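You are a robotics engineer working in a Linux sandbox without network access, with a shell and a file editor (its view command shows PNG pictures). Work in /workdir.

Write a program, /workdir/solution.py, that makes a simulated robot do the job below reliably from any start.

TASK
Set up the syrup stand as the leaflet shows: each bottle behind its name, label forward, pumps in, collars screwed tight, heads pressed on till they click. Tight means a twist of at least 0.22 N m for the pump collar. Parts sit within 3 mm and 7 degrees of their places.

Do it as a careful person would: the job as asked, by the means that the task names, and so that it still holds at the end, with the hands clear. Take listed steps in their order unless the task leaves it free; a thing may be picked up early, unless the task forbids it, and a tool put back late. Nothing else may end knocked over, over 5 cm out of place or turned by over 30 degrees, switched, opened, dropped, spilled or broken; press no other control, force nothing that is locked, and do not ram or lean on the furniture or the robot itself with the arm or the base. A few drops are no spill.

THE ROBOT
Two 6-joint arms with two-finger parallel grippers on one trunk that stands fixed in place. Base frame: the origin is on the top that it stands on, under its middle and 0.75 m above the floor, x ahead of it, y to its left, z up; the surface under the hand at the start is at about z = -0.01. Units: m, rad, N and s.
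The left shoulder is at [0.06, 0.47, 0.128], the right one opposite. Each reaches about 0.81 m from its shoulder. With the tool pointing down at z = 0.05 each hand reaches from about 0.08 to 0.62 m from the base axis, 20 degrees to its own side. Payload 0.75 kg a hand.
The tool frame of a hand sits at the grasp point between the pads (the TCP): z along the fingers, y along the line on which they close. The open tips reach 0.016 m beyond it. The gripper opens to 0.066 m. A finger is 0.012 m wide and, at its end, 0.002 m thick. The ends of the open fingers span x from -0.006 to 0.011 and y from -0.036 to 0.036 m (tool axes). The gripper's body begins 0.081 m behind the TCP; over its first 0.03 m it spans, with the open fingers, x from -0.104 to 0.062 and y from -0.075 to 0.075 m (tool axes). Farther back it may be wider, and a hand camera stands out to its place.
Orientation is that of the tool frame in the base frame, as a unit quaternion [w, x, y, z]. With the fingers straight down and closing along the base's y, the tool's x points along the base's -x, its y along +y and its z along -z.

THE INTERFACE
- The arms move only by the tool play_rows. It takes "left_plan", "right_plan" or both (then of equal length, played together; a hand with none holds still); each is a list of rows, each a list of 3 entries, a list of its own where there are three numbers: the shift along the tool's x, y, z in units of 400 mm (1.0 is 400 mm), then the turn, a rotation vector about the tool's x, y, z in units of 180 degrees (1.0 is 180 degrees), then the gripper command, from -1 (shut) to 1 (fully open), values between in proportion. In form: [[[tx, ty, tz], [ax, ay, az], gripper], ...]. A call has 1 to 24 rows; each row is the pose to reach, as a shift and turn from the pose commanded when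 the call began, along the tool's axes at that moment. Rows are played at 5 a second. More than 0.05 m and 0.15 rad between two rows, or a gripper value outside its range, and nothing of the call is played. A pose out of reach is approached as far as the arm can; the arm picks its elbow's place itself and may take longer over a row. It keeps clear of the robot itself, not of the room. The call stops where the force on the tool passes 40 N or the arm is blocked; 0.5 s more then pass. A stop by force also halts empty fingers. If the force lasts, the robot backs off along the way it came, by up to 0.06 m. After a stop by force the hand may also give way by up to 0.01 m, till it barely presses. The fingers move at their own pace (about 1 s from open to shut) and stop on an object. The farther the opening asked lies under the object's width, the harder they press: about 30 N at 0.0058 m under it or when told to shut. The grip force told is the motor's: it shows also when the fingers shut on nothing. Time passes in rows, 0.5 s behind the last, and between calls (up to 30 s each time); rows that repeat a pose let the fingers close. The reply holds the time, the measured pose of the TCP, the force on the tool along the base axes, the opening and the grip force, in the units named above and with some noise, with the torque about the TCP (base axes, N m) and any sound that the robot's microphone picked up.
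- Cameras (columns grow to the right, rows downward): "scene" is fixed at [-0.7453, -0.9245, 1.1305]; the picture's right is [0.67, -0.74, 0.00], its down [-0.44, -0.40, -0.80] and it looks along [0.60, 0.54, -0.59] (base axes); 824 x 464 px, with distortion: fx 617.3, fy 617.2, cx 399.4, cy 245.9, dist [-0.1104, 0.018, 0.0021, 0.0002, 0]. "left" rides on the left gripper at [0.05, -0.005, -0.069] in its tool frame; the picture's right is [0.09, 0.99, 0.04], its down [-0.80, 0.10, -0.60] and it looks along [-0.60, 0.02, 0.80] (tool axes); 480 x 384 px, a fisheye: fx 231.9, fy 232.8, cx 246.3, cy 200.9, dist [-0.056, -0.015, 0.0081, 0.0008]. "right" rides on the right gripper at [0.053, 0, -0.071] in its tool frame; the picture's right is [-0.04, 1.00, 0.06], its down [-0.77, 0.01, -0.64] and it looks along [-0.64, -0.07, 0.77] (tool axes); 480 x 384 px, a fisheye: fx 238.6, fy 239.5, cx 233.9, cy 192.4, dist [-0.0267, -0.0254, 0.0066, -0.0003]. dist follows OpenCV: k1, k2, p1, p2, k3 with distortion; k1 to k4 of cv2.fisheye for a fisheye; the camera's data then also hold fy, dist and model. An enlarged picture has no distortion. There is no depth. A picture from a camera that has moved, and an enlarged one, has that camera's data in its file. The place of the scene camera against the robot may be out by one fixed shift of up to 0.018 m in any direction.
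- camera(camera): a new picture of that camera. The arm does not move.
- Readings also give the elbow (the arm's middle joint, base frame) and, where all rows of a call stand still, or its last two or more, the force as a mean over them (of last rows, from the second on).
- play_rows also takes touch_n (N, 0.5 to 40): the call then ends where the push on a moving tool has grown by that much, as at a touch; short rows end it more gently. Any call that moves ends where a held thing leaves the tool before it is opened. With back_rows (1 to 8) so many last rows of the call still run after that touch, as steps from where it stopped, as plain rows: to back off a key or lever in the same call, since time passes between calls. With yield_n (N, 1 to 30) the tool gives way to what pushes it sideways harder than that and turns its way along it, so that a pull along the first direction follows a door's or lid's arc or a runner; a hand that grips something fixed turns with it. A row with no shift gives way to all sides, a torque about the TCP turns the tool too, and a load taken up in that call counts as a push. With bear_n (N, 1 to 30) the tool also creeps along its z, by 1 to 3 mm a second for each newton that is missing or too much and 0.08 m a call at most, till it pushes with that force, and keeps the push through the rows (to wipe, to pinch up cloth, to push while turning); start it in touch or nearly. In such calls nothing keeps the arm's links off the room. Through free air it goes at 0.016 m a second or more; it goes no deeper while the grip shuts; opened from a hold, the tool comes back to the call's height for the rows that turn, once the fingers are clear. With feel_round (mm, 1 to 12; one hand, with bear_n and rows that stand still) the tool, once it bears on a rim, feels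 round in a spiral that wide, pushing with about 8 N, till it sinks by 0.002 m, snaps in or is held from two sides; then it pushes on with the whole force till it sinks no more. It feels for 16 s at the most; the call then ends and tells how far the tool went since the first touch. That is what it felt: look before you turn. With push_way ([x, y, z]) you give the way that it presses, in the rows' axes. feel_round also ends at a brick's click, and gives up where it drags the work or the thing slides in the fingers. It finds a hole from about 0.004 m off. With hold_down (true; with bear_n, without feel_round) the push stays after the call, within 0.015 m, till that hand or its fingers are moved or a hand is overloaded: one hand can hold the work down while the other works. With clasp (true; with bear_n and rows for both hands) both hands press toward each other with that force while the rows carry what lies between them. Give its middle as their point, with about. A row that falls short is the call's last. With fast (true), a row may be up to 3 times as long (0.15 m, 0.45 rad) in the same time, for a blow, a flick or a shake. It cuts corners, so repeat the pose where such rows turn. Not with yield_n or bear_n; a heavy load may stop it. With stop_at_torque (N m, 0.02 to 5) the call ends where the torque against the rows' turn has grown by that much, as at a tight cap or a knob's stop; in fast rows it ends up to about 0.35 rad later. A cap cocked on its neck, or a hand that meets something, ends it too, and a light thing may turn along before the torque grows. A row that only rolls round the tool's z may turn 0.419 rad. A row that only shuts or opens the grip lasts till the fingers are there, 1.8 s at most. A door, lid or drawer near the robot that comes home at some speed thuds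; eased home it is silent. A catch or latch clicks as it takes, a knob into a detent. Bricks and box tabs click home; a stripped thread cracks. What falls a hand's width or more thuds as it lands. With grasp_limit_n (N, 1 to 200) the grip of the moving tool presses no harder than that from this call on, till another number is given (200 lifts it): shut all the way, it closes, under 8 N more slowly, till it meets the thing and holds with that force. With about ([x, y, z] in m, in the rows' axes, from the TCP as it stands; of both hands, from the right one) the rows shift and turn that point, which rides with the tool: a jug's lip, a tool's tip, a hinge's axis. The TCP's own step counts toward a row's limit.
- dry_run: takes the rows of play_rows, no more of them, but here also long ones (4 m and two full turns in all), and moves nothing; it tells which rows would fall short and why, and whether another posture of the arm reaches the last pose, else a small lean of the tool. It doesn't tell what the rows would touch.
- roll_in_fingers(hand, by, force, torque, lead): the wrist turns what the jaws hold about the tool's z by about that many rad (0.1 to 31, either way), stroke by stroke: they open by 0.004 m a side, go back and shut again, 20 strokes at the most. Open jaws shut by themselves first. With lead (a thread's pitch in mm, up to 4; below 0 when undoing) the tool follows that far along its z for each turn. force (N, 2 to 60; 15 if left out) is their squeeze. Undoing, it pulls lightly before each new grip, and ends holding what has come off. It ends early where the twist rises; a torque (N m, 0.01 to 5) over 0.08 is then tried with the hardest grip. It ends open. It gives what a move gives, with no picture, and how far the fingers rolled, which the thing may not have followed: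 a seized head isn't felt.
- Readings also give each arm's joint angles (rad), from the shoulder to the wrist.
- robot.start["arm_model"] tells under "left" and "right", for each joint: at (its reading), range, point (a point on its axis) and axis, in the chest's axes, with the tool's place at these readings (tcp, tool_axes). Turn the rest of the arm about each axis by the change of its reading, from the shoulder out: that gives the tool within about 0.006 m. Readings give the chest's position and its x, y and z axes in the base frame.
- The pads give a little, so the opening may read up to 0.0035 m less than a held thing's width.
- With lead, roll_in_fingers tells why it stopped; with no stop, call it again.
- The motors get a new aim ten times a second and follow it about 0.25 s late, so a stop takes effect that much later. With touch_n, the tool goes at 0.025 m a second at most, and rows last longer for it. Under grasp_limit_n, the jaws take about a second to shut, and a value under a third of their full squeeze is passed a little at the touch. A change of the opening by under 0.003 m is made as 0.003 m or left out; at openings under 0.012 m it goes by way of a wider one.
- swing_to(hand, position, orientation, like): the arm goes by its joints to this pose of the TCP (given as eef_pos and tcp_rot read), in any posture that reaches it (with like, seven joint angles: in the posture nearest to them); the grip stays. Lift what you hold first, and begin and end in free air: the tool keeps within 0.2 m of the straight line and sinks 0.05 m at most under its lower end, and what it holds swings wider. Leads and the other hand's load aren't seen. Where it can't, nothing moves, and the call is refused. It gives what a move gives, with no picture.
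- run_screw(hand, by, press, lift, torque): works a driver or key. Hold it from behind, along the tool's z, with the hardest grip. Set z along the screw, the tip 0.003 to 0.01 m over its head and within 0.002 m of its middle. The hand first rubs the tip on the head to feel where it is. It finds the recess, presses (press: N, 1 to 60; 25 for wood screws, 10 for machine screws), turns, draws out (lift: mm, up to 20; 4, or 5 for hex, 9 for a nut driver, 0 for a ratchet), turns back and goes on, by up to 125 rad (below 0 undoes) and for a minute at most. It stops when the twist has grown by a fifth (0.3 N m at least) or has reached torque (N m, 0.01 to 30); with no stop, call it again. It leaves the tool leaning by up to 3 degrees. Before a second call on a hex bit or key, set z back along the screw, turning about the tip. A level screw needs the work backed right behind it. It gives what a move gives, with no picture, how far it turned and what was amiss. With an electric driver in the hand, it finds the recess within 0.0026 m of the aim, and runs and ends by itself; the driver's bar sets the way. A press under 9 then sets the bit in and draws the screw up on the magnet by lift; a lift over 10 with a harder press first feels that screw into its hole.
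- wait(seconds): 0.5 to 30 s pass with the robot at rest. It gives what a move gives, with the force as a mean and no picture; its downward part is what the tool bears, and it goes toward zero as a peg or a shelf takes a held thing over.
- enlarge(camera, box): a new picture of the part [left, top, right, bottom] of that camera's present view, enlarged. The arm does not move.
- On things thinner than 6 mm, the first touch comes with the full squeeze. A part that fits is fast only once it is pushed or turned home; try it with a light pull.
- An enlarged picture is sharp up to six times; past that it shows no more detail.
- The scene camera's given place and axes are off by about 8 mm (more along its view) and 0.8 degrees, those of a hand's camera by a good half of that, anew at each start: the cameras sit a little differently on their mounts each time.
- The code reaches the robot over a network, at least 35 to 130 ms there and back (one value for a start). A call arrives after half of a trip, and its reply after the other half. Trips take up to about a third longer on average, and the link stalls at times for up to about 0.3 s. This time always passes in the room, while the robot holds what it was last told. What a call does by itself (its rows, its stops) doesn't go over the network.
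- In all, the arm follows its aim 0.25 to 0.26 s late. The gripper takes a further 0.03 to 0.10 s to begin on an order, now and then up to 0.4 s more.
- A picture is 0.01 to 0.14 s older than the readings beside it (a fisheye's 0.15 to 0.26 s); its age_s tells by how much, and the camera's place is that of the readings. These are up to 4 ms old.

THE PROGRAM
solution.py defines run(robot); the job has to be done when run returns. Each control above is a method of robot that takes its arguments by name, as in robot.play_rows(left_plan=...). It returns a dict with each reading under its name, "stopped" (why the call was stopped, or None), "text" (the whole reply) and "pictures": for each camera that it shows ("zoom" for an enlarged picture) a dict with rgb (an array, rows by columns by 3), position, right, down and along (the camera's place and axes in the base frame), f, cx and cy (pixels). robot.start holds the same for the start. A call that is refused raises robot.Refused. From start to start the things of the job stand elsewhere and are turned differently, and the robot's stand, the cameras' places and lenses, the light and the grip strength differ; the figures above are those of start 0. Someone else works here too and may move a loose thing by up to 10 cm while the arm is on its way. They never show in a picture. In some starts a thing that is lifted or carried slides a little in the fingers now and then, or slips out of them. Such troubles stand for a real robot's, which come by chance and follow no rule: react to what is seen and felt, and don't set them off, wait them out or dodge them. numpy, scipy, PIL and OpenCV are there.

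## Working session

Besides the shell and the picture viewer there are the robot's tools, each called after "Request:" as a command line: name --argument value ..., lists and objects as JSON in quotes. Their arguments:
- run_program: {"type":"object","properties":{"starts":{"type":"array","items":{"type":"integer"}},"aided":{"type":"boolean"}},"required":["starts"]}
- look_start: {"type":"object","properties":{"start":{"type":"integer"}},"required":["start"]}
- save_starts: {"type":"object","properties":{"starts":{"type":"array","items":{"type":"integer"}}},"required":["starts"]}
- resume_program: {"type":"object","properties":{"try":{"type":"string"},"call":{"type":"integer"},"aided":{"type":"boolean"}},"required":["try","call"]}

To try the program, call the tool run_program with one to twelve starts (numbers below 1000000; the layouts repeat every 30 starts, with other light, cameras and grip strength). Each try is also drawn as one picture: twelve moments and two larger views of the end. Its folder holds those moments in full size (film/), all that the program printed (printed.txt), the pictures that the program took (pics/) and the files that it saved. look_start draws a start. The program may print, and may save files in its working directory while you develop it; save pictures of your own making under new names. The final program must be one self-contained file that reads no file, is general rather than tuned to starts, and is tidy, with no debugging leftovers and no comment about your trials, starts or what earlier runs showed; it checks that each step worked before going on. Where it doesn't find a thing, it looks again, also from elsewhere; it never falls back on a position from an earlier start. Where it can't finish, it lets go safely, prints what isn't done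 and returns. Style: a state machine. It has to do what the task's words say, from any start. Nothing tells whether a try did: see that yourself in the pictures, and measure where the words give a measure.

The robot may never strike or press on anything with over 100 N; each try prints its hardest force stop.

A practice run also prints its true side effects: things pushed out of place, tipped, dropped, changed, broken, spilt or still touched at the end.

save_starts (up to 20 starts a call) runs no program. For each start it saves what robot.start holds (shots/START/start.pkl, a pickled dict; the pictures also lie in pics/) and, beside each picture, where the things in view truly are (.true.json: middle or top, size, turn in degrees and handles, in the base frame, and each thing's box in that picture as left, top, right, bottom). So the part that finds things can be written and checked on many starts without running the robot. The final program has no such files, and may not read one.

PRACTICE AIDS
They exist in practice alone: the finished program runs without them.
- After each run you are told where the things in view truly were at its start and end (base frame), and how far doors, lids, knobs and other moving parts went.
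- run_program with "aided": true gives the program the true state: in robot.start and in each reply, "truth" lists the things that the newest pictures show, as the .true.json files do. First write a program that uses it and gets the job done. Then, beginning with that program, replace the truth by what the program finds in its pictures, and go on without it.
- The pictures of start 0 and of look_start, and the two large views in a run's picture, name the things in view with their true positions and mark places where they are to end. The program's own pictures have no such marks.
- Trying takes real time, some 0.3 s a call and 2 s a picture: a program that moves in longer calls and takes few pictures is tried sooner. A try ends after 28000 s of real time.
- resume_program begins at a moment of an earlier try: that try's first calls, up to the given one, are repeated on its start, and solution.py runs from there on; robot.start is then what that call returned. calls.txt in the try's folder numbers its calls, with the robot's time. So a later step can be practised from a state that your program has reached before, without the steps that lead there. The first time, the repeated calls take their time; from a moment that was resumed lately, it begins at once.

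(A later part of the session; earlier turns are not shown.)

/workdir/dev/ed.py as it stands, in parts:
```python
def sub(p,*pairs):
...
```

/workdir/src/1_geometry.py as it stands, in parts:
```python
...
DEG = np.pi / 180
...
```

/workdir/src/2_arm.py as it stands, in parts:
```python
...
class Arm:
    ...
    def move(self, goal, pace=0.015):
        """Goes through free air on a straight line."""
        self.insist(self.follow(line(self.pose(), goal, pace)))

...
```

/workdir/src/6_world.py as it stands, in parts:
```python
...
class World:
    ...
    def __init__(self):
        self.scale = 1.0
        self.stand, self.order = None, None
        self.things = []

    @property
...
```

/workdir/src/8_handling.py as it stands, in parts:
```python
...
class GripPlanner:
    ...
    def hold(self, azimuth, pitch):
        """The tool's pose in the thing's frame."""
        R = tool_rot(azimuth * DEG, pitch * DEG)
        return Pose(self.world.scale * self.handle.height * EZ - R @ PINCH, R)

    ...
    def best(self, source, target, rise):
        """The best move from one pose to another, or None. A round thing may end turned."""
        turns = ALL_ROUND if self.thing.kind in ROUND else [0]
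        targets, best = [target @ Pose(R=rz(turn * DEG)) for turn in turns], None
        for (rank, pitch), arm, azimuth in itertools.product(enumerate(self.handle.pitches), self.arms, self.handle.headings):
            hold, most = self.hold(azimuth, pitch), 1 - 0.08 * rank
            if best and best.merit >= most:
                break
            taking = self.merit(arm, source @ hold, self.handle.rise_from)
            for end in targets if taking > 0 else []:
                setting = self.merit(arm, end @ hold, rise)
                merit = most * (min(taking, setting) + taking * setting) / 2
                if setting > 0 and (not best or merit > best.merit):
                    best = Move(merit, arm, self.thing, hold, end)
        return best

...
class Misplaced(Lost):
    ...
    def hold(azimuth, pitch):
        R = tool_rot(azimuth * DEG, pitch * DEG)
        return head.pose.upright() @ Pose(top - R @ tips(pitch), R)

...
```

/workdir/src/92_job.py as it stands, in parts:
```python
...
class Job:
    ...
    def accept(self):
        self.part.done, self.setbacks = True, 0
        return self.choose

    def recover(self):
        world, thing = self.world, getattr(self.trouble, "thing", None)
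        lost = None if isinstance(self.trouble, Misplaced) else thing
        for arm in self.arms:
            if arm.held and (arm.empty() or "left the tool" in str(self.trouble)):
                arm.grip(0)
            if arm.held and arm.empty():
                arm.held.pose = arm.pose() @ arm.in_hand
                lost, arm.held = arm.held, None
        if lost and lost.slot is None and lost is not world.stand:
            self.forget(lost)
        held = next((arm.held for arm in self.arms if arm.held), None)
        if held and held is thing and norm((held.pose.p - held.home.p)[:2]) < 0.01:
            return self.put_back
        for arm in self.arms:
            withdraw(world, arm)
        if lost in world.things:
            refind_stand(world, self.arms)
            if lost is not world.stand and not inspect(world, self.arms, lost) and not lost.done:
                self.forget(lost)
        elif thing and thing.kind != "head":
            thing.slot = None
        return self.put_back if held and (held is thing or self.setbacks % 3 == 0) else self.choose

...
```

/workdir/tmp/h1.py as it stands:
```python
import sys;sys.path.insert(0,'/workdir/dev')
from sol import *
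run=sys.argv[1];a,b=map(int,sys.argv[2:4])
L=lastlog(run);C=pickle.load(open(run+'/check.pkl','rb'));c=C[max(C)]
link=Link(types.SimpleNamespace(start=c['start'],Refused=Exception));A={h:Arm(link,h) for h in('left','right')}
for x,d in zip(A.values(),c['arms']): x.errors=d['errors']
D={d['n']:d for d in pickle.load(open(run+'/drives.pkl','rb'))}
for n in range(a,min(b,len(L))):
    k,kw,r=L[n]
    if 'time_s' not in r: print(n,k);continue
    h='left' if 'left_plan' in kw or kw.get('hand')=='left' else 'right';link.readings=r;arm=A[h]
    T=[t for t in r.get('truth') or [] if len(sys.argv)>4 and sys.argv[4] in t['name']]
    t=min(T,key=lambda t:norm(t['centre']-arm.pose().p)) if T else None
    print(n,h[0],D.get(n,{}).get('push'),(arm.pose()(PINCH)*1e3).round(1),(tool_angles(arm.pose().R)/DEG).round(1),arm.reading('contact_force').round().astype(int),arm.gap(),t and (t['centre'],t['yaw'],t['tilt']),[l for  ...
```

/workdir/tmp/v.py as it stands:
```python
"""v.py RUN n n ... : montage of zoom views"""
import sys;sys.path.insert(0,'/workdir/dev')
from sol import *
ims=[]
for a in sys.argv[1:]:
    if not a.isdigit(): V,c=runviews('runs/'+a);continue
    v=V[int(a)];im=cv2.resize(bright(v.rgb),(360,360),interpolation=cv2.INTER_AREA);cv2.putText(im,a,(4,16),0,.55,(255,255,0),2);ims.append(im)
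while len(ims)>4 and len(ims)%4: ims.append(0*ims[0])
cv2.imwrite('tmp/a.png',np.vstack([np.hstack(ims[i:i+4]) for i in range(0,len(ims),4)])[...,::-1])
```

```bash
cd /workdir && python3 - <<'EOF'
import sys;sys.path.insert(0,'dev')
from ed import sub
sub('src/8_handling.py',('''            hold, most = self.hold(azimuth, pitch), 1 - 0.08 * rank
            if best and best.merit >= most:
                break
''','''            hold = self.hold(azimuth, pitch)
            failures = sum(move.arm is arm and abs(move.hold.tilt - hold.tilt) < DEG for move in self.world.failed_moves)
            most = (1 - 0.08 * rank) * 0.8 ** failures**2
            if best and best.merit >= most:
                continue
'''))
sub('src/6_world.py',('        self.things = []\n','        self.things, self.failed_moves = [], []\n'))
sub('src/92_job.py',('        self.part.done, self.setbacks = True, 0\n','        self.part.done, self.setbacks = True, 0\n        self.world.failed_moves.clear()\n'),
('''        lost = None if isinstance''','''        world.failed_moves += filter(None, [self.move])
        lost = None if isinstance'''))
EOF
./mk dev/hooks.py
```

```text
2145 solution.py
```

Request:
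run_program --starts '[34,35,36,37,38,39,40,41,42,43]' --aided true

```text
start 34: the program ran to its end; ended at 1312 s after 775 calls; force stops 0; side effects: none; picture: runs/032_start34/film.png
truly, at the start (base frame, m): vanilla syrup bottle middle [0.313, 0.184, 0.053], turned -32.0 degrees; syrup pump middle [0.358, -0.399, 0.079], turned -163.0 degrees; cherry syrup bottle middle [0.486, 0.155, 0.053], turned -105.0 degrees; syrup pump middle [0.411, -0.395, 0.079], turned -2.0 degrees; mint syrup bottle middle [0.35, 0.305, 0.053], turned -113.0 degrees; syrup pump middle [0.464, -0.391, 0.079], turned -35.0 degrees; pump collar middle [0.205, 0.023, 0.002], turned -88.0 degrees; pump head middle [0.291, -0.12, 0.005], turned -85.0 degrees; pump collar middle [0.298, 0.024, 0.002], turned -122.0 degrees; pump head middle [0.244, -0.195, 0.005], turned -64.0 degrees; pump collar middle [0.247, -0.074, 0.002], turned -110.0 degrees; pump head middle [0.148, -0.089, 0.005], turned -128.0 degrees; syrup stand middle [0.399, -0.071, 0.01], turned -92.0 degrees; pump holder middle [0.411, -0.395, 0.052], turned 4.0 degrees; syrup stand leaflet middle [0.614, -0.077, 0.127], turned -93.0 degrees; finger guard middle [0.423, 0.374, 0.008], turned -133.0 degrees
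truly, at the end (base frame, m): vanilla syrup bottle middle [0.41, 0.008, 0.063], turned -94.0 degrees; syrup pump middle [0.41, 0.008, 0.091], turned 174.0 degrees; cherry syrup bottle middle [0.406, -0.072, 0.063], turned -93.0 degrees; syrup pump middle [0.406, -0.072, 0.091], turned 20.0 degrees; mint syrup bottle middle [0.404, -0.15, 0.063], turned -94.0 degrees; syrup pump middle [0.403, -0.151, 0.091], turned -72.0 degrees; pump collar middle [0.41, 0.008, 0.119], turned -133.0 degrees; pump head middle [0.391, -0.071, 0.165], turned -95.0 degrees; pump collar middle [0.404, -0.15, 0.119], turned 151.0 degrees; pump head middle [0.389, -0.15, 0.165], turned -91.0 degrees; pump collar middle [0.406, -0.072, 0.119], turned -135.0 degrees; pump head middle [0.396, 0.008, 0.165], turned -93.0 degrees; copper grounds spout middle [0.285, 0.455, 0.013], turned -37.0 degrees; timer knob middle [0.234, 0.406, 0.003], turned -109.0 degrees; wooden hopper lid middle [0.33, 0.394, 0.004], turned -87.0 degrees; rubber bellows middle [0.346, 0.486, 0.011], turned -93.0 degrees
655 the pump is not where it was
664 the pump is not where it was
673 the pump is not where it was
The syrup stand is set up.

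start 35: the program ran to its end; ended at 1220 s after 703 calls; force stops 0; side effects: none; picture: runs/032_start35/film.png
truly, at the start (base frame, m): vanilla syrup bottle middle [0.39, 0.275, 0.054], turned 166.0 degrees; syrup pump middle [0.027, -0.296, 0.079], turned 148.0 degrees; cherry syrup bottle middle [0.327, 0.156, 0.054], turned -106.0 degrees; syrup pump middle [0.076, -0.312, 0.079], turned -92.0 degrees; mint syrup bottle middle [0.188, 0.146, 0.054], turned -119.0 degrees; syrup pump middle [0.124, -0.329, 0.079], turned -15.0 degrees; pump collar middle [0.242, 0.064, 0.005], turned -107.0 degrees; pump head middle [0.132, -0.072, 0.007], turned -98.0 degrees; pump collar middle [0.194, 0.012, 0.005], turned -115.0 degrees; pump head middle [0.168, -0.13, 0.007], turned -121.0 degrees; pump collar middle [0.156, -0.021, 0.005], turned -118.0 degrees; pump head middle [0.103, -0.104, 0.007], turned -137.0 degrees; syrup stand leaflet middle [0.48, -0.101, 0.129], turned -112.0 degrees; syrup stand middle [0.295, -0.065, 0.012], turned -105.0 degrees; pump holder middle [0.076, -0.312, 0.053], turned -18.0 degrees; finger guard middle [0.457, 0.345, 0.01], turned -154.0 degrees
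truly, at the end (base frame, m): vanilla syrup bottle middle [0.323, 0.007, 0.063], turned -106.0 degrees; syrup pump middle [0.323, 0.007, 0.09], turned -137.0 degrees; cherry syrup bottle middle [0.302, -0.068, 0.063], turned -104.0 degrees; syrup pump middle [0.302, -0.068, 0.09], turned -90.0 degrees; mint syrup bottle middle [0.284, -0.141, 0.063], turned -107.0 degrees; syrup pump middle [0.284, -0.141, 0.09], turned -15.0 degrees; pump collar middle [0.323, 0.007, 0.118], turned -132.0 degrees; pump head middle [0.289, -0.065, 0.162], turned -104.0 degrees; pump collar middle [0.302, -0.068, 0.117], turned -157.0 degrees; pump head middle [0.309, 0.01, 0.162], turned -101.0 degrees; pump collar middle [0.284, -0.141, 0.118], turned -160.0 degrees; pump head middle [0.27, -0.137, 0.163], turned -108.0 degrees; wooden hopper lid middle [0.307, 0.414, 0.007], turned -128.0 degrees; timer knob middle [0.231, 0.419, 0.005], turned -137.0 degrees; copper grounds spout middle [0.233, 0.533, 0.015], turned -54.0 degrees; rubber bellows middle [0.365, 0.485, 0.014], turned -105.0 degrees
584 the pump is not where it was
593 the pump is not where it was
602 the pump is not where it was
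The syrup stand is set up.

start 36: the program ran to its end; ended at 1609 s after 921 calls; force stops 0; side effects: none; picture: runs/032_start36/film.png
truly, at the start (base frame, m): vanilla syrup bottle middle [0.379, 0.31, 0.049], turned 136.0 degrees; syrup pump middle [0.203, -0.265, 0.075], turned -84.0 degrees; cherry syrup bottle middle [0.14, 0.108, 0.049], turned -94.0 degrees; syrup pump middle [0.255, -0.27, 0.075], turned 100.0 degrees; mint syrup bottle middle [0.492, 0.168, 0.049], turned -47.0 degrees; syrup pump middle [0.307, -0.275, 0.075], turned -137.0 degrees; pump collar middle [0.298, 0.176, -0.001], turned -57.0 degrees; pump head middle [0.273, -0.066, 0.001], turned -97.0 degrees; pump collar middle [0.251, 0.091, -0.001], turned -72.0 degrees; pump head middle [0.38, -0.173, 0.001], turned -120.0 degrees; pump collar middle [0.25, -0.016, -0.001], turned -106.0 degrees; pump head middle [0.218, -0.157, 0.001], turned -68.0 degrees; syrup stand middle [0.392, -0.011, 0.006], turned -83.0 degrees; pump holder middle [0.255, -0.27, 0.048], turned -5.0 degrees; syrup stand leaflet middle [0.589, -0.097, 0.123], turned -96.0 degrees; wooden hopper lid middle [0.355, 0.392, 0.001], turned -66.0 degrees
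truly, at the end (base frame, m): vanilla syrup bottle middle [0.389, 0.067, 0.058], turned -83.0 degrees; syrup pump middle [0.399, -0.009, 0.086], turned -45.0 degrees; cherry syrup bottle middle [0.399, -0.009, 0.058], turned -83.0 degrees; mint syrup bottle middle [0.409, -0.087, 0.058], turned -83.0 degrees; syrup pump middle [0.389, 0.067, 0.086], turned 131.0 degrees; pump collar middle [0.409, -0.087, 0.114], turned -157.0 degrees; pump head middle [0.375, 0.065, 0.16], turned -83.0 degrees; pump collar middle [0.399, -0.009, 0.114], turned -155.0 degrees; pump head middle [0.385, -0.01, 0.159], turned -83.0 degrees; pump collar middle [0.389, 0.067, 0.114], turned 57.0 degrees; pump head middle [0.395, -0.089, 0.159], turned -81.0 degrees; timer knob middle [0.258, 0.433, 0.0], turned -102.0 degrees; rubber bellows middle [0.31, 0.495, 0.007], turned -107.0 degrees; pump holder middle [0.255, -0.27, 0.048], turned -5.0 degrees; copper grounds spout middle [0.212, 0.545, 0.011], turned -67.0 degrees; wooden hopper lid middle [0.355, 0.392, 0.001], turned -66.0 degrees
749 the head has slid in the fingers
The syrup stand is set up.

start 37: the program ran to its end; ended at 1258 s after 694 calls; force stops 2, the hardest at 40 N; side effects: none; picture: runs/032_start37/film.png
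truly, at the start (base frame, m): vanilla syrup bottle middle [0.463, 0.366, 0.05], turned -10.0 degrees; syrup pump middle [0.11, -0.307, 0.076], turned -87.0 degrees; cherry syrup bottle middle [0.378, 0.231, 0.05], turned -118.0 degrees; syrup pump middle [0.161, -0.297, 0.076], turned 25.0 degrees; mint syrup bottle middle [0.352, 0.139, 0.05], turned -70.0 degrees; syrup pump middle [0.213, -0.288, 0.076], turned -71.0 degrees; pump collar middle [0.161, 0.103, 0.0], turned -126.0 degrees; pump head middle [0.172, -0.047, 0.002], turned -124.0 degrees; pump collar middle [0.221, 0.082, 0.0], turned 124.0 degrees; pump head middle [0.26, -0.18, 0.002], turned -115.0 degrees; pump collar middle [0.189, 0.006, 0.0], turned -71.0 degrees; pump head middle [0.198, -0.164, 0.002], turned 54.0 degrees; syrup stand middle [0.336, -0.037, 0.007], turned -112.0 degrees; syrup stand leaflet middle [0.532, -0.042, 0.125], turned -104.0 degrees; pump holder middle [0.161, -0.297, 0.049], turned 11.0 degrees; wooden hopper lid middle [0.359, 0.386, 0.002], turned -54.0 degrees
truly, at the end (base frame, m): vanilla syrup bottle middle [0.373, 0.034, 0.06], turned -113.0 degrees; cherry syrup bottle middle [0.344, -0.04, 0.06], turned -113.0 degrees; syrup pump middle [0.344, -0.04, 0.087], turned 17.0 degrees; mint syrup bottle middle [0.316, -0.112, 0.06], turned -112.0 degrees; syrup pump middle [0.316, -0.111, 0.087], turned -118.0 degrees; pump collar middle [0.373, 0.034, 0.115], turned 63.0 degrees; pump head middle [0.36, 0.039, 0.16], turned -110.0 degrees; pump collar middle [0.316, -0.112, 0.115], turned -73.0 degrees; pump head middle [0.303, -0.106, 0.16], turned -112.0 degrees; pump collar middle [0.344, -0.04, 0.115], turned 143.0 degrees; pump head middle [0.33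, -0.035, 0.16], turned -112.0 degrees; copper grounds spout middle [0.288, 0.484, 0.012], turned -95.0 degrees; timer knob middle [0.237, 0.439, 0.001], turned -138.0 degrees; pump holder middle [0.161, -0.297, 0.049], turned 11.0 degrees; wooden hopper lid middle [0.359, 0.386, 0.002], turned -54.0 degrees; rubber bellows middle [0.389, 0.499, 0.008], turned -67.0 degrees
642 the right arm was stopped: stopped in row 5 (right hand): the force on the tool passed its
658 the right arm was stopped: stopped in row 5 (right hand): the force on the tool passed its
The syrup stand is set up.

start 38: the program ran to its end; ended at 1309 s after 761 calls; force stops 0; side effects: none; picture: runs/032_start38/film.png
truly, at the start (base frame, m): vanilla syrup bottle middle [0.337, 0.137, 0.056], turned 146.0 degrees; syrup pump middle [0.318, -0.417, 0.081], turned 27.0 degrees; cherry syrup bottle middle [0.45, 0.076, 0.056], turned -121.0 degrees; syrup pump middle [0.365, -0.395, 0.081], turned 161.0 degrees; mint syrup bottle middle [0.177, 0.197, 0.056], turned -118.0 degrees; syrup pump middle [0.411, -0.372, 0.081], turned 154.0 degrees; pump collar middle [0.178, 0.008, 0.007], turned -104.0 degrees; pump head middle [0.255, -0.144, 0.009], turned 43.0 degrees; pump collar middle [0.294, 0.054, 0.007], turned -122.0 degrees; pump head middle [0.156, -0.167, 0.009], turned -57.0 degrees; pump collar middle [0.203, -0.114, 0.007], turned -77.0 degrees; pump head middle [0.202, -0.29, 0.009], turned -115.0 degrees; pump holder middle [0.365, -0.395, 0.055], turned 26.0 degrees; syrup stand middle [0.353, -0.099, 0.014], turned -100.0 degrees; syrup stand leaflet middle [0.567, -0.123, 0.131], turned -100.0 degrees; wooden hopper lid middle [0.366, 0.298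, 0.009], turned -130.0 degrees
truly, at the end (base frame, m): vanilla syrup bottle middle [0.374, -0.024, 0.065], turned -101.0 degrees; syrup pump middle [0.374, -0.024, 0.092], turned 26.0 degrees; cherry syrup bottle middle [0.361, -0.1, 0.065], turned -102.0 degrees; syrup pump middle [0.361, -0.1, 0.092], turned 112.0 degrees; mint syrup bottle middle [0.348, -0.177, 0.065], turned -102.0 degrees; syrup pump middle [0.348, -0.177, 0.092], turned 71.0 degrees; pump collar middle [0.374, -0.024, 0.12], turned -153.0 degrees; pump head middle [0.334, -0.175, 0.165], turned -99.0 degrees; pump collar middle [0.348, -0.177, 0.12], turned 83.0 degrees; pump head middle [0.347, -0.097, 0.164], turned -101.0 degrees; pump collar middle [0.361, -0.1, 0.12], turned 128.0 degrees; pump head middle [0.36, -0.023, 0.165], turned -97.0 degrees; copper grounds spout middle [0.287, 0.474, 0.019], turned -55.0 degrees; pump holder middle [0.365, -0.395, 0.055], turned 26.0 degrees; timer knob middle [0.23, 0.388, 0.008], turned -143.0 degrees; rubber bellows middle [0.374, 0.416, 0.015], turned -141.0 degrees
606 the pump is not where it was
614 the pump is not where it was
623 the pump is not where it was
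The syrup stand is set up.

start 39: the program ran to its end; ended at 465 s after 276 calls; force stops 0; side effects: none; picture: runs/032_start39/film.png
truly, at the start (base frame, m): vanilla syrup bottle middle [0.223, 0.15, 0.051], turned -75.0 degrees; syrup pump middle [0.277, -0.358, 0.076], turned 76.0 degrees; cherry syrup bottle middle [0.382, 0.115, 0.051], turned -24.0 degrees; syrup pump middle [0.319, -0.388, 0.076], turned 135.0 degrees; mint syrup bottle middle [0.375, 0.242, 0.051], turned 6.0 degrees; syrup pump middle [0.362, -0.418, 0.076], turned -57.0 degrees; pump collar middle [0.301, 0.138, 0.001], turned -122.0 degrees; pump head middle [0.216, -0.023, 0.003], turned -93.0 degrees; pump collar middle [0.29, -0.006, 0.001], turned -71.0 degrees; pump head middle [0.325, -0.269, 0.003], turned -90.0 degrees; pump collar middle [0.293, 0.065, 0.001], turned -53.0 degrees; pump head middle [0.215, -0.155, 0.003], turned -116.0 degrees; syrup stand middle [0.375, -0.071, 0.008], turned -94.0 degrees; pump holder middle [0.319, -0.388, 0.05], turned -35.0 degrees; syrup stand leaflet middle [0.573, -0.134, 0.125], turned -90.0 degrees; wooden hopper lid middle [0.317, 0.362, 0.003], turned -112.0 degrees
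truly, at the end (base frame, m): vanilla syrup bottle middle [0.39, 0.004, 0.06], turned -94.0 degrees; syrup pump middle [0.277, -0.358, 0.076], turned 76.0 degrees; cherry syrup bottle middle [0.384, -0.071, 0.06], turned -94.0 degrees; syrup pump middle [0.319, -0.388, 0.076], turned 135.0 degrees; mint syrup bottle middle [0.375, 0.242, 0.051], turned 6.0 degrees; syrup pump middle [0.362, -0.418, 0.076], turned -57.0 degrees; pump collar middle [0.301, 0.138, 0.001], turned -122.0 degrees; pump head middle [0.216, -0.023, 0.003], turned -93.0 degrees; pump collar middle [0.29, -0.006, 0.001], turned -71.0 degrees; pump head middle [0.325, -0.269, 0.003], turned -90.0 degrees; pump collar middle [0.293, 0.065, 0.001], turned -53.0 degrees; pump head middle [0.215, -0.155, 0.003], turned -116.0 degrees; pump holder middle [0.319, -0.388, 0.05], turned -35.0 degrees; rubber bellows middle [0.326, 0.463, 0.01], turned -110.0 degrees; timer knob middle [0.216, 0.437, 0.001], turned -85.0 degrees; copper grounds spout middle [0.299, 0.531, 0.011], turned -98.0 degrees
197 the vanilla bottle doesn't sit right
199 the vanilla bottle is not where it was
275 no bottle can be brought to its place
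275 no bottle can be brought to its place
275 no bottle can be brought to its place
275 no bottle can be brought to its place
Not done: bottle 1, bottle 3, pump 1, pump 2, pump 3, collar 1, collar 2, collar 3, head 1, head 2, head 3. Last trouble: no bottle can be brought to its place.

start 40: the program ran to its end; ended at 1211 s after 688 calls; force stops 0; side effects: none; picture: runs/032_start40/film.png
truly, at the start (base frame, m): vanilla syrup bottle middle [0.266, 0.166, 0.054], turned -114.0 degrees; syrup pump middle [0.009, -0.269, 0.08], turned 6.0 degrees; cherry syrup bottle middle [0.243, 0.259, 0.054], turned 4.0 degrees; syrup pump middle [0.061, -0.276, 0.08], turned 145.0 degrees; mint syrup bottle middle [0.344, 0.153, 0.054], turned -74.0 degrees; syrup pump middle [0.112, -0.282, 0.08], turned 171.0 degrees; pump collar middle [0.207, 0.098, 0.005], turned -81.0 degrees; pump head middle [0.22, -0.215, 0.007], turned -151.0 degrees; pump collar middle [0.181, 0.036, 0.005], turned -127.0 degrees; pump head middle [0.136, -0.122, 0.007], turned -85.0 degrees; pump collar middle [0.141, 0.004, 0.005], turned -144.0 degrees; pump head middle [0.101, -0.159, 0.007], turned -121.0 degrees; syrup stand leaflet middle [0.511, -0.002, 0.129], turned -109.0 degrees; syrup stand middle [0.296, -0.055, 0.012], turned -109.0 degrees; finger guard middle [0.417, 0.363, 0.01], turned -133.0 degrees; pump holder middle [0.061, -0.276, 0.053], turned -7.0 degrees
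truly, at the end (base frame, m): vanilla syrup bottle middle [0.329, 0.016, 0.064], turned -109.0 degrees; syrup pump middle [0.329, 0.016, 0.091], turned 28.0 degrees; cherry syrup bottle middle [0.304, -0.058, 0.064], turned -110.0 degrees; syrup pump middle [0.303, -0.058, 0.091], turned 134.0 degrees; mint syrup bottle middle [0.278, -0.132, 0.064], turned -109.0 degrees; syrup pump middle [0.278, -0.132, 0.091], turned 131.0 degrees; pump collar middle [0.329, 0.016, 0.118], turned 10.0 degrees; pump head middle [0.265, -0.128, 0.163], turned -108.0 degrees; pump collar middle [0.304, -0.058, 0.118], turned -6.0 degrees; pump head middle [0.316, 0.02, 0.163], turned -108.0 degrees; pump collar middle [0.278, -0.132, 0.118], turned -49.0 degrees; pump head middle [0.29, -0.053, 0.163], turned -109.0 degrees; timer knob middle [0.246, 0.465, 0.005], turned -123.0 degrees; wooden hopper lid middle [0.326, 0.414, 0.007], turned -77.0 degrees; copper grounds spout middle [0.309, 0.547, 0.016], turned -85.0 degrees; rubber bellows middle [0.368, 0.49, 0.015], turned -105.0 degrees
The syrup stand is set up.

start 41: the program ran to its end; ended at 1202 s after 702 calls; force stops 0; side effects: none; picture: runs/032_start41/film.png
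truly, at the start (base frame, m): vanilla syrup bottle middle [0.377, 0.014, 0.058], turned 103.0 degrees; syrup pump middle [0.398, -0.436, 0.084], turned 106.0 degrees; cherry syrup bottle middle [0.326, 0.091, 0.058], turned -101.0 degrees; syrup pump middle [0.446, -0.461, 0.084], turned 41.0 degrees; mint syrup bottle middle [0.471, 0.061, 0.058], turned -63.0 degrees; syrup pump middle [0.494, -0.486, 0.084], turned 116.0 degrees; pump collar middle [0.218, -0.125, 0.006], turned -67.0 degrees; pump head middle [0.265, -0.231, 0.008], turned -72.0 degrees; pump collar middle [0.232, -0.187, 0.006], turned 17.0 degrees; pump head middle [0.316, -0.28, 0.008], turned -84.0 degrees; pump collar middle [0.278, -0.138, 0.006], turned -9.0 degrees; pump head middle [0.436, -0.355, 0.008], turned 166.0 degrees; coffee grinder base middle [0.301, 0.542, 0.079], turned -89.0 degrees; bean hopper middle [0.364, 0.38, 0.023], turned -99.0 degrees; rubber bellows middle [0.282, 0.362, 0.015], turned -96.0 degrees; pump holder middle [0.446, -0.461, 0.057], turned -28.0 degrees
truly, at the end (base frame, m): vanilla syrup bottle middle [0.411, -0.092, 0.067], turned -77.0 degrees; syrup pump middle [0.412, -0.092, 0.096], turned 161.0 degrees; cherry syrup bottle middle [0.431, -0.171, 0.067], turned -79.0 degrees; syrup pump middle [0.431, -0.171, 0.096], turned 35.0 degrees; mint syrup bottle middle [0.45, -0.25, 0.067], turned -79.0 degrees; syrup pump middle [0.449, -0.25, 0.096], turned 97.0 degrees; pump collar middle [0.45, -0.25, 0.125], turned 160.0 degrees; pump head middle [0.416, -0.174, 0.172], turned -76.0 degrees; pump collar middle [0.411, -0.092, 0.125], turned 52.0 degrees; pump head middle [0.397, -0.096, 0.172], turned -76.0 degrees; pump collar middle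 [0.431, -0.171, 0.125], turned -140.0 degrees; pump head middle [0.435, -0.254, 0.172], turned -77.0 degrees; rubber bellows middle [0.282, 0.362, 0.015], turned -96.0 degrees; coffee grinder base middle [0.301, 0.542, 0.079], turned -89.0 degrees; copper grounds spout middle [0.169, 0.329, 0.017], turned -94.0 degrees; bean hopper middle [0.364, 0.38, 0.023], turned -99.0 degrees
The syrup stand is set up.

start 42: the program ran to its end; ended at 1146 s after 645 calls; force stops 0; side effects: none; picture: runs/032_start42/film.png
truly, at the start (base frame, m): vanilla syrup bottle middle [0.356, 0.121, 0.056], turned -55.0 degrees; syrup pump middle [0.335, -0.381, 0.081], turned -42.0 degrees; cherry syrup bottle middle [0.159, -0.083, 0.056], turned -125.0 degrees; syrup pump middle [0.382, -0.402, 0.081], turned 22.0 degrees; mint syrup bottle middle [0.363, -0.006, 0.056], turned -117.0 degrees; syrup pump middle [0.428, -0.423, 0.081], turned 132.0 degrees; pump collar middle [0.171, -0.283, 0.008], turned -76.0 degrees; pump head middle [0.27, -0.238, 0.01], turned -89.0 degrees; pump collar middle [0.272, -0.113, 0.008], turned -102.0 degrees; pump head middle [0.26, -0.034, 0.01], turned 4.0 degrees; pump collar middle [0.227, -0.208, 0.008], turned -102.0 degrees; pump head middle [0.191, -0.349, 0.01], turned -128.0 degrees; coffee grinder base middle [0.417, 0.523, 0.075], turned -131.0 degrees; copper grounds spout middle [0.307, 0.451, 0.018], turned -107.0 degrees; rubber bellows middle [0.381, 0.383, 0.017], turned -88.0 degrees; bean hopper middle [0.49, 0.382, 0.025], turned -67.0 degrees
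truly, at the end (base frame, m): vanilla syrup bottle middle [0.395, -0.104, 0.066], turned -94.0 degrees; syrup pump middle [0.395, -0.104, 0.092], turned -40.0 degrees; cherry syrup bottle middle [0.391, -0.18, 0.066], turned -95.0 degrees; syrup pump middle [0.391, -0.181, 0.092], turned -3.0 degrees; mint syrup bottle middle [0.387, -0.256, 0.066], turned -94.0 degrees; syrup pump middle [0.387, -0.256, 0.092], turned 77.0 degrees; pump collar middle [0.395, -0.104, 0.119], turned -154.0 degrees; pump head middle [0.373, -0.255, 0.163], turned -92.0 degrees; pump collar middle [0.391, -0.18, 0.119], turned 175.0 degrees; pump head middle [0.377, -0.18, 0.164], turned -93.0 degrees; pump collar middle [0.387, -0.256, 0.119], turned 162.0 degrees; pump head middle [0.381, -0.103, 0.163], turned -92.0 degrees; copper grounds spout middle [0.307, 0.451, 0.018], turned -107.0 degrees; pump holder middle [0.382, -0.403, 0.055], turned -25.0 degrees; timer knob middle [0.245, 0.339, 0.008], turned -126.0 degrees; rubber bellows middle [0.381, 0.383, 0.017], turned -88.0 degrees
409 the collar is not where it was
549 the right arm was stopped: out of reach
The syrup stand is set up.

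start 43: the program ran to its end; ended at 1995 s after 1294 calls; force stops 0; side effects: none; picture: runs/032_start43/film.png
truly, at the start (base frame, m): vanilla syrup bottle middle [0.36, 0.304, 0.048], turned -92.0 degrees; syrup pump middle [0.307, -0.209, 0.073], turned 114.0 degrees; cherry syrup bottle middle [0.273, 0.38, 0.048], turned 1.0 degrees; syrup pump middle [0.359, -0.203, 0.073], turned -7.0 degrees; mint syrup bottle middle [0.271, 0.281, 0.048], turned -64.0 degrees; syrup pump middle [0.41, -0.197, 0.073], turned -113.0 degrees; pump collar middle [0.299, 0.178, -0.001], turned -40.0 degrees; pump head middle [0.242, -0.028, 0.001], turned -52.0 degrees; pump collar middle [0.349, 0.226, -0.001], turned -57.0 degrees; pump head middle [0.211, 0.02, 0.001], turned -82.0 degrees; pump collar middle [0.264, 0.075, -0.001], turned -60.0 degrees; pump head middle [0.339, -0.107, 0.001], turned -60.0 degrees; pump holder middle [0.359, -0.203, 0.047], turned 6.0 degrees; syrup stand middle [0.398, 0.062, 0.006], turned -84.0 degrees; syrup stand leaflet middle [0.584, 0.088, 0.124], turned -91.0 degrees; finger guard middle [0.387, 0.478, 0.006], turned -124.0 degrees
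truly, at the end (base frame, m): vanilla syrup bottle middle [0.399, 0.14, 0.057], turned -85.0 degrees; syrup pump middle [0.414, -0.014, 0.085], turned 57.0 degrees; cherry syrup bottle middle [0.406, 0.062, 0.057], turned -84.0 degrees; syrup pump middle [0.406, 0.062, 0.085], turned -95.0 degrees; mint syrup bottle middle [0.414, -0.014, 0.057], turned -85.0 degrees; syrup pump middle [0.399, 0.14, 0.085], turned -158.0 degrees; pump collar middle [0.406, 0.062, 0.112], turned -93.0 degrees; pump head middle [0.392, 0.061, 0.157], turned -84.0 degrees; pump collar middle [0.399, 0.14, 0.112], turned -128.0 degrees; pump head middle [0.385, 0.139, 0.157], turned -83.0 degrees; pump collar middle [0.414, -0.014, 0.112], turned -9.0 degrees; pump head middle [0.4, -0.016, 0.156], turned -83.0 degrees; timer knob middle [0.209, 0.504, 0.0], turned -95.0 degrees; wooden hopper lid middle [0.309, 0.521, 0.001], turned -55.0 degrees; finger guard middle [0.387, 0.478, 0.006], turned -124.0 degrees; red tin middle [0.288, -0.595, 0.006], turned -103.0 degrees
152 the left arm was stopped: stopped in row 6 (left hand): the held thing left the tool; the 
363 the pump is not in the fingers
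825 the collar doesn't go in
1136 the head has slid in the fingers
1200 the head is not where it was
The syrup stand is set up.
```

```bash
cd /workdir; cat > rng <<'EOF'
#!/bin/bash
# ./rng RUN a b [width]
awk -F'[][]' -v a=$2 -v b=$3 '$2>=a && $2<=b' /workdir/runs/$1/out.txt | /workdir/sq ${4:-170}
EOF
chmod +x rng; ./rng 032_start39 168 212; echo; ./rng 032_start34 643 700; grep -h "measure pump False" runs/032_start3[58]/out.txt | ./sq 150
```

```text
[170] CHECK 170 23 308.9
[171] measure cherry bottle True .97 93 d [-.6 .6 .7 .1 -.4 -.1] at [376.2 -72.9 2.9] -93.9 ([.384, -.071, .06], -94.0, 0, [.002, .118])
[171] ACCEPT cherry bottle 1 [.2 1.4 1.2 -. -.6 -.] ([.384, -.071, .06], -94.0, 0, [.002, .118])
[171] TAKE 171 vanilla bottle 0 .99 left [-75. 15. .] -94
[174] measure vanilla bottle True .93 115 d [.4 .5 .3 -.1 -. .8] at [216.2 148. -7.6] -74.4 ([.223, .15, .051], -75.0, 0, [-.007, .108])
[180] hold vanilla bottle .86 .86 d [.2 -.1 .8 -.4 .3 .1] gap .049 29.4 at [218.3 147. 10.9] -73.7 1.1 ([.224, .149, .07], -74.0, 0, [.012, .128])
[180] PLACE 180 24 324.4
[182] hold vanilla bottle .78 .78 d [-.1 .1 .3 -. . .] gap .049 28.4 at [379.5 2.2 37.6] -94.0 .4 ([.388, .004, .096], -94.0, 1, [.037, .154])
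[183] measure stand True .76 42 d [-.2 .3 .5 -.1 -.3 .] at [367.1 -73.5 23.9] -93.9 ([.375, -.071, .008], -94.0, 0, [-.007, .023])
[187] lower 2 left -.5 [.2 -1.1 .5 -.4 -.5 -.1] [-1. 2. -1.] ([.389, .006, .074], -94.0, 2, [.016, .133])
[193] lower 6 left 9.8 [-.9 .8 -9.8 .7 .2 -.3] [1. . 11.] ([.389, .005, .06], -94.0, 1, [.002, .118])
[196] CHECK 196 26 348.6
[197] measure vanilla bottle True .74 93 d [-.8 -1.4 6.5 -1.3 -.4 -.] at [382. .5 8.8] -93.8 ([.39, .004, .06], -94.0, 0, [.002, .118])
[197] RECOVER 197 the vanilla bottle doesn't sit right 26 348.6
[197] TAKE 197 vanilla bottle 0 .94 left [-94. 26. 1.] -94
[199] measure vanilla bottle False .54 66 d [-1.3 4.9 -4.1 2.2 .6 5.3] at [380.8 5.4 4.8] -88.6 ([.39, .004, .06], -94.0, 0, [.002, .118])
[199] RECOVER 199 the vanilla bottle is not where it was 26 350.5
[200] SEARCH 200 26 352.8
[204] measure vanilla bottle False .35 58 d [1.1 -.7 1.8 .2 .3 -29.1] at [325.1 25.3 -5.2] -29.1 ([.39, .004, .06], -94.0, 0, [.002, .118])
[206] measure vanilla bottle False .27 44 d [.6 .7 2.8 -. .3 4.2] at [324.6 26.7 -4.2] 4.2 ([.39, .004, .06], -94.0, 0, [.002, .118])
[208] measure vanilla bottle False .36 59 d [-4.3 -12.3 -.3 . -.1 -3.8] at [371.7 33.7 -7.3] -3.8 ([.39, .004, .06], -94.0, 0, [.002, .118])
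[210] measure vanilla bottle False .26 44 d [-.5 -13.3 2.7 -.1 .1 35.8] at [375.5 32.7 -4.3] 35.8 ([.39, .004, .06], -94.0, 0, [.002, .118])
[210] SEARCH 210 29 371.0

[644] PRESS 644 49 1110.3
[644] CHECK 644 49 1110.3
[645] measure head True .86 69 d [1. .2 -.1 .1 -.2 .1] at [409.8 8.4 155.9] -92.0 ([.396, .008, .165], -93.0, 1, [.154, .176])
[645] ACCEPT head 0 [1. .2 -.1 .1 -.2 .1] ([.396, .008, .165], -93.0, 1, [.154, .176])
[645] TAKE 645 head 1 .94 right [6. 20. .] -2
[647] measure head True .93 69 d [-.3 .2 .3 -. -.1 .1] at [305. -117. -4.3] -84.3 ([.291, -.12, .005], -85.0, 0, [-.006, .015])
[653] hold head 1.0 1.0 d [.6 .3 .5 . .6 .2] gap .0237 32.9 at [305.3 -116.1 14.] -84.1 .4 ([.291, -.119, .023], -85.0, 0, [.013, .033])
[653] PLACE 653 49 1122.4
[655] measure pump False .49 44 d [-3.9 -9.6 -.7 -.6 -1.2 .] at [403.3 -80.3 18.6] 28.3 ([.407, -.072, .091], 18.0, 0, [.017, .164])
[655] RECOVER 655 the pump is not where it was 50 1127.4
[661] measure stand True 1.0 97 d [.1 -.8 .5 -. .2 -.1] at [398.9 -70.3 27.2] -92.2 ([.399, -.071, .01], -92.0, 0, [-.006, .025])
[661] PLACE 661 50 1139.2
[664] measure pump False .48 39 d [-6.9 -7.3 -2.1 .2 -.1 -.] at [400.3 -78.8 17.6] 28.2 ([.407, -.072, .091], 18.0, 0, [.017, .164])
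[664] RECOVER 664 the pump is not where it was 50 1148.9
[670] measure stand True 1.0 97 d [.1 .2 .1 . -. .] at [399. -70.1 27.3] -92.1 ([.399, -.071, .01], -92.0, 0, [-.006, .025])
[670] PLACE 670 51 1160.5
[673] measure pump False .54 44 d [-7. -10.2 .7 -.5 .2 .] at [400.3 -81.5 20.5] 28.2 ([.407, -.072, .091], 18.0, 0, [.017, .164])
[673] RECOVER 673 the pump is not where it was 51 1170.2
[677] measure stand True 1.0 98 d [-.4 -. -. . -. -.] at [398.6 -70.1 27.3] -92.2 ([.399, -.071, .01], -92.0, 0, [-.006, .025])
[680] hold head 1.0 1.0 d [-. -. -. . .3 -.] gap .0237 33.3 at [304.7 -115.3 26.7] -84.4 .3 ([.291, -.118, .036], -85.0, 0, [.025, .046])
[688] lower 8 left 9.8 [-2. -1.8 -9.8 -.3 .7 -.5] [-1. -1. 15.] ([.292, -.118, .005], -84.0, 0, [-.006, .015])
[691] TAKE 691 head 1 .77 right [-9. 30. .] -17
[693] measure head True .9 66 d [-.4 -.2 .2 -.1 . -.3] at [306.7 -115.3 -4.3] -84.1 ([.293, -.118, .005], -84.0, 0, [-.006, .015])
[699] hold head .78 .81 d [.1 .4 -.7 -.1 .6 -.4] gap .0235 33.0 at [306. -113.5 13.8] -83.7 .7 ([.292, -.117, .023], -84.0, 0, [.012, .033])
[699] PLACE 699 56 1212.8
[139] measure pump False .12 18 d [-12.5 -1. .1 .1 .1 -.] at [148.9 -356.2 8.7] -24.0 ([.124, -.329, .079], -15.0, 0, [.008, .15])
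[141] measure pump False .49 61 d [-3.6 3.5 1.8 . -.4 -.] at [157.8 -351.6 10.4] -24.0 ([.124, -.329, .079], -15.0, 0, [.008, .15])
[584] measure pump False .47 44 d [-3.8 -7.3 1.7 .5 .1 -.] at [293.9 -74.5 23.5] -13.1 ([.303, -.068, .09], -92.0, 0, [.019, .162])
[593] measure pump False .57 56 d [-6.4 -11.6 1. -.9 -.1 .] at [290.8 -78.5 22.2] -13.4 ([.303, -.068, .09], -92.0, 0, [.019, .162])
[602] measure pump False .6 56 d [-.4 -8.6 -1.7 .6 -1.2 .] at [296.9 -75.6 19.8] -13.4 ([.303, -.068, .09], -92.0, 0, [.019, .162])
[142] measure pump False .36 57 d [-1.7 11.4 -1. .2 -.3 -.] at [441.8 -341.4 10.2] 24.0 ([.411, -.372, .081], 154.0, 0, [.01, .153])
[144] measure pump False .13 20 d [-10.8 6.7 3.6 .1 -.2 .] at [432.8 -346.2 14.8] 24.0 ([.411, -.372, .081], 154.0, 0, [.01, .153])
[606] measure pump False .41 39 d [-7. -5. -1.3 .8 -.2 -.] at [359.3 -28.4 22.2] 21.2 ([.374, -.024, .092], 25.0, 0, [.021, .164])
[614] measure pump False .46 43 d [-8.2 -3.4 -.9 1.3 -.2 -.] at [358.1 -27.4 23.1] 21.2 ([.374, -.024, .092], 25.0, 0, [.021, .164])
[623] measure pump False .49 48 d [-9. -6.8 -3.7 -.4 .3 .] at [357. -30.4 20.3] 21.3 ([.374, -.024, .092], 25.0, 0, [.021, .164])
```

```bash
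cd /workdir && python3 tmp/v.py 032_start39 197 199 032_start34 655 032_start35 584 032_start38 606
```

```text
(no output)
```

View /workdir/tmp/a.png

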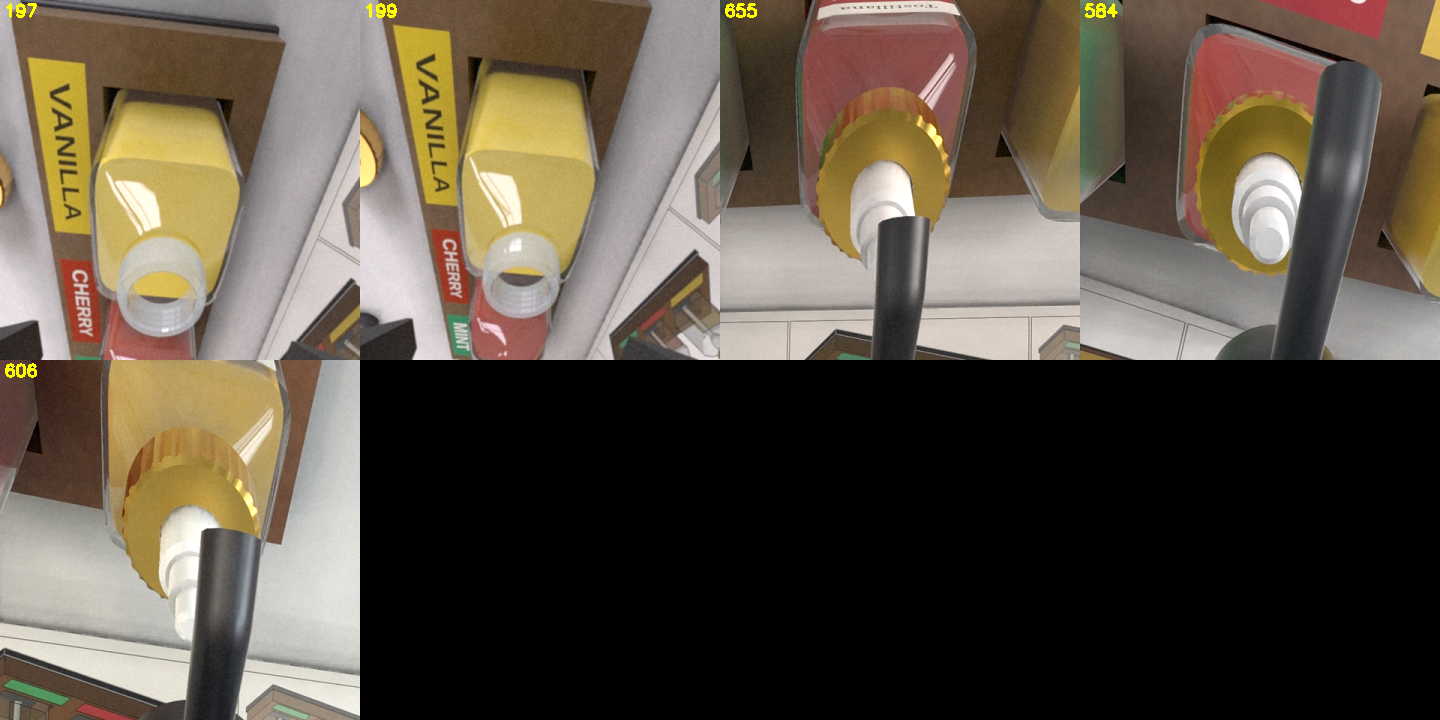

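```bash
cd /workdir && ./rng 032_start37 612 672 150; python3 tmp/h1.py runs/032_start37 620 668 'head' | ./sq 130
```

```text
[613] hold head .89 .91 d [. -. . .2 -.4 .2] gap .0228 29.8 at [343.3 -43.3 173.4] -111.8 .3 ([.329, -.034, .183], -111.0, 1, [.172, .193])
[619] lower 4 left -.0 [-.1 -.1 . -.3 .3 -.2] [3. 5. 9.] ([.33, -.035, .166], -111.0, 1, [.156, .177])
[626] TEXT play_rows ['heard: snap']
[626] press True [.3 .1 6.4 -.2 .2 -.2] [16, 17, 16, 19, 18]
[629] PRESS 629 55 1154.0
[629] CHECK 629 55 1154.0
[630] measure head True .91 67 d [.2 -.2 -.2 -. -.1 -.4] at [344.1 -44. 151.1] -112.3 ([.33, -.035, .16], -112.0, 1, [.15, .171])
[630] ACCEPT head 1 [.2 -.2 -.2 -. -.1 -.4] ([.33, -.035, .16], -112.0, 1, [.15, .171])
[630] TAKE 630 head 2 .31 right [155. 10. .] 158
[633] measure head True .8 55 d [.5 -.8 1.3 -. .1 .1] at [274. -189.7 -7.1] -115.0 ([.26, -.18, .002], -115.0, 0, [-.008, .013])
[641] TEXT play_rows ['stopped in row 5 (right hand): the force on the tool passed its limit at 40 N (the readings are from']
[642] RECOVER 642 the right arm was stopped: stopped in row 5 (right hand): the force on the tool passed its limit at 40 N (the readings are from afte
[647] TAKE 647 head 2 .3 right [155. 10. .] 158
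[649] measure head True .8 56 d [. .1 -.1 -.1 . .] at [274. -189.6 -7.2] -114.9 ([.26, -.18, .002], -115.0, 0, [-.008, .013])
[657] TEXT play_rows ['stopped in row 5 (right hand): the force on the tool passed its limit at 40 N (the readings are from']
[658] RECOVER 658 the right arm was stopped: stopped in row 5 (right hand): the force on the tool passed its limit at 40 N (the readings are from afte
[663] TAKE 663 head 2 .25 right [-175. . .] -172
[665] measure head True .78 57 d [-.4 .3 -.7 . .1 -.3] at [273.6 -189.4 -7.9] -115.2 ([.26, -.18, .002], -115.0, 0, [-.008, .013])
[671] hold head 1.0 1.0 d [.8 .4 -2.1 -. .7 -.3] gap .0228 29.5 at [274. -189.8 11.1] -114.9 .6 ([.26, -.18, .02], -115.0, 0, [.01, .031])
[671] PLACE 671 56 1222.8
620 r 8 [344.7 -43.8 168.3] [8.3 10.4 .5] [0 1 6] .0228 ([.33, -.035, .166], -111.0, 1) 
621 r 10 [344.3 -44.4 167.8] [8.2 10.3 .5] [-3 -3 7] .0228 ([.33, -.035, .166], -111.0, 1) 
622 r 12 [344.5 -44.3 167.4] [8.3 10.5 .7] [2 5 16] .0228 ([.33, -.035, .165], -111.0, 1) 
623 r 14 [344.5 -44.4 166.9] [8.3 10.7 .8] [3 4 17] .0229 ([.33, -.035, .165], -111.0, 1) 
624 r 16 [344.3 -44.2 166.2] [8.1 10.8 1.] [-2 -2 16] .0229 ([.33, -.035, .164], -112.0, 2) 
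625 r 18 [344.4 -44.1 163.6] [8.3 10.7 .9] [1 2 19] .0228 ([.33, -.035, .164], -112.0, 1) 
626 r 20 [344.3 -44.1 155.4] [8.3 10.3 .3] [4 5 18] .022 ([.33, -.035, .16], -112.0, 1) ['heard: snap']
627 r .0 [344.4 -44. 155.5] [8.3 10.3 .4] [-2 -2 0] .022 ([.33, -.035, .16], -112.0, 1) 
628 r None [344.8 -44.4 155.6] [8.3 10.4 .3] [0 1 -1] .043 ([.33, -.035, .16], -112.0, 1) 
629 r .0 [344.3 -43.9 185.6] [8.5 10.4 .8] [-5 -7 -4] .043 ([.33, -.035, .16], -112.0, 1) 
630 enlarge
631 r None [291.7 -164.7 212.1] [129.3 6.1 2.6] [4 6 3] .066 ([.33, -.035, .16], -112.0, 1) 
632 r .0 [276.4 -185.6 41.9] [155.4 9.6 -.8] [-3 -4 15] .0647 ([.26, -.18, .002], -115.0, 0) 
633 enlarge
634 r .0 [280.2 -181.4 39.8] [156.2 9.5 -2.8] [-2 -2 24] .0427 ([.26, -.18, .002], -115.0, 0) 
635 r .0 [279.1 -186.1 37.1] [155.7 9.8 -1.9] [-4 -9 32] .0427 ([.26, -.18, .002], -115.0, 0) 
636 r .0 [279.3 -186.1 36.8] [155.7 9.7 -2.1] [-2 -4 29] .0427 ([.26, -.18, .002], -115.0, 0) 
637 r .0 [279.4 -186.1 36.7] [155.7 9.6 -2.3] [0 -3 28] .0427 ([.26, -.18, .002], -115.0, 0) 
638 r .0 [279.9 -186.1 36.2] [155.7 9.2 -2.5] [2 -3 28] .0427 ([.26, -.18, .002], -115.0, 0) 
639 r .0 [279.2 -186.5 36.4] [155.4 9.3 -2.3] [2 -2 27] .0427 ([.26, -.18, .002], -115.0, 0) 
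640 r .0 [279.4 -186.1 36.4] [155.1 9.3 -2.4] [3 -1 26] .0427 ([.26, -.18, .002], -115.0, 0) 
641 r None [283.1 -181.3 36.] [155.9 8.8 -4.1] [1 -2 4] .0427 ([.26, -.18, .002], -115.0, 0) ['stopped in row 5 (right hand): the 
642 r .0 [283.3 -181.5 36.1] [156. 8.7 -4.1] [-1 -1 2] .0427 ([.26, -.18, .002], -115.0, 0) 
643 l .0 [247.8 428.8 248.6] [-11.5 .1 .1] [-1 0 -1] .043 ([.36, .039, .16], -110.0, 0) 
644 l None [247.8 428.6 248.6] [-11.5 .1 .1] [0 0 -1] .055 ([.36, .039, .16], -110.0, 0) 
645 r .0 [283.3 -181.6 36.1] [156. 8.7 -4.1] [-2 -2 2] .0427 ([.26, -.18, .002], -115.0, 0) 
646 r None [283.5 -181.7 36.] [156. 8.7 -4.1] [-1 -1 2] .0547 ([.26, -.18, .002], -115.0, 0) 
647 r .0 [284.2 -181.3 95.1] [155.8 8.7 -4.] [0 0 -4] .0547 ([.26, -.18, .002], -115.0, 0) 
648 r .0 [275.9 -188.7 39.7] [155.2 9.7 -.5] [0 -2 8] .0657 ([.26, -.18, .002], -115.0, 0) 
649 enlarge
650 r .0 [278.4 -184.2 38.3] [155.6 9.7 -2.] [-1 -4 19] .0427 ([.26, -.18, .002], -115.0, 0) 
651 r .0 [279.3 -184. 37.6] [155.8 9.5 -2.3] [-2 -6 26] .0427 ([.26, -.18, .002], -115.0, 0) 
652 r .0 [279.1 -185.4 37.3] [156. 9.4 -2.3] [-1 -4 28] .0427 ([.26, -.18, .002], -115.0, 0) 
653 r .0 [279. -185.7 37.] [156. 9.3 -2.3] [0 -5 28] .0427 ([.26, -.18, .002], -115.0, 0) 
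654 r .0 [278.8 -186.1 36.6] [156. 9.3 -2.3] [0 -5 30] .0427 ([.26, -.18, .002], -115.0, 0) 
655 r .0 [278.8 -186.6 36.5] [156. 9.2 -2.3] [0 -4 29] .0427 ([.26, -.18, .002], -115.0, 0) 
656 r .0 [278.5 -186.3 36.3] [155.7 9.3 -2.4] [3 -2 27] .0427 ([.26, -.18, .002], -115.0, 0) 
657 r None [280.8 -183.7 35.9] [156.2 9.2 -3.7] [-2 -1 3] .0427 ([.26, -.18, .002], -115.0, 0) ['stopped in row 5 (right hand): th
658 r .0 [280.7 -184.3 36.] [156.3 9.2 -3.5] [-2 -2 2] .0427 ([.26, -.18, .002], -115.0, 0) 
659 l .0 [247.9 428.6 248.6] [-11.5 .1 .1] [0 0 1] .055 ([.36, .039, .16], -110.0, 0) 
660 l None [247.8 428.4 248.6] [-11.5 .1 .3] [0 1 1] .066 ([.36, .039, .16], -110.0, 0) 
661 r .0 [280.6 -184.2 36.1] [156.3 9.1 -3.5] [-2 -2 2] .0427 ([.26, -.18, .002], -115.0, 0) 
662 r None [281.5 -183.6 36.] [156.4 9. -3.7] [1 0 0] .0547 ([.26, -.18, .002], -115.0, 0) 
663 r .0 [282.4 -183.5 95.2] [156.3 8.9 -3.8] [0 1 -4] .0547 ([.26, -.18, .002], -115.0, 0) 
664 r .0 [274.1 -189. 36.9] [-174.6 .3 .] [0 -1 4] .0655 ([.26, -.18, .002], -115.0, 0) 
665 enlarge
666 r .0 [274.1 -189.5 27.6] [-175. -.2 -.] [0 0 3] .0425 ([.26, -.18, .002], -115.0, 0) 
667 r .0 [274.4 -189.7 11.2] [-175.4 -. .2] [0 1 2] .0425 ([.26, -.18, .002], -115.0, 0) 
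```

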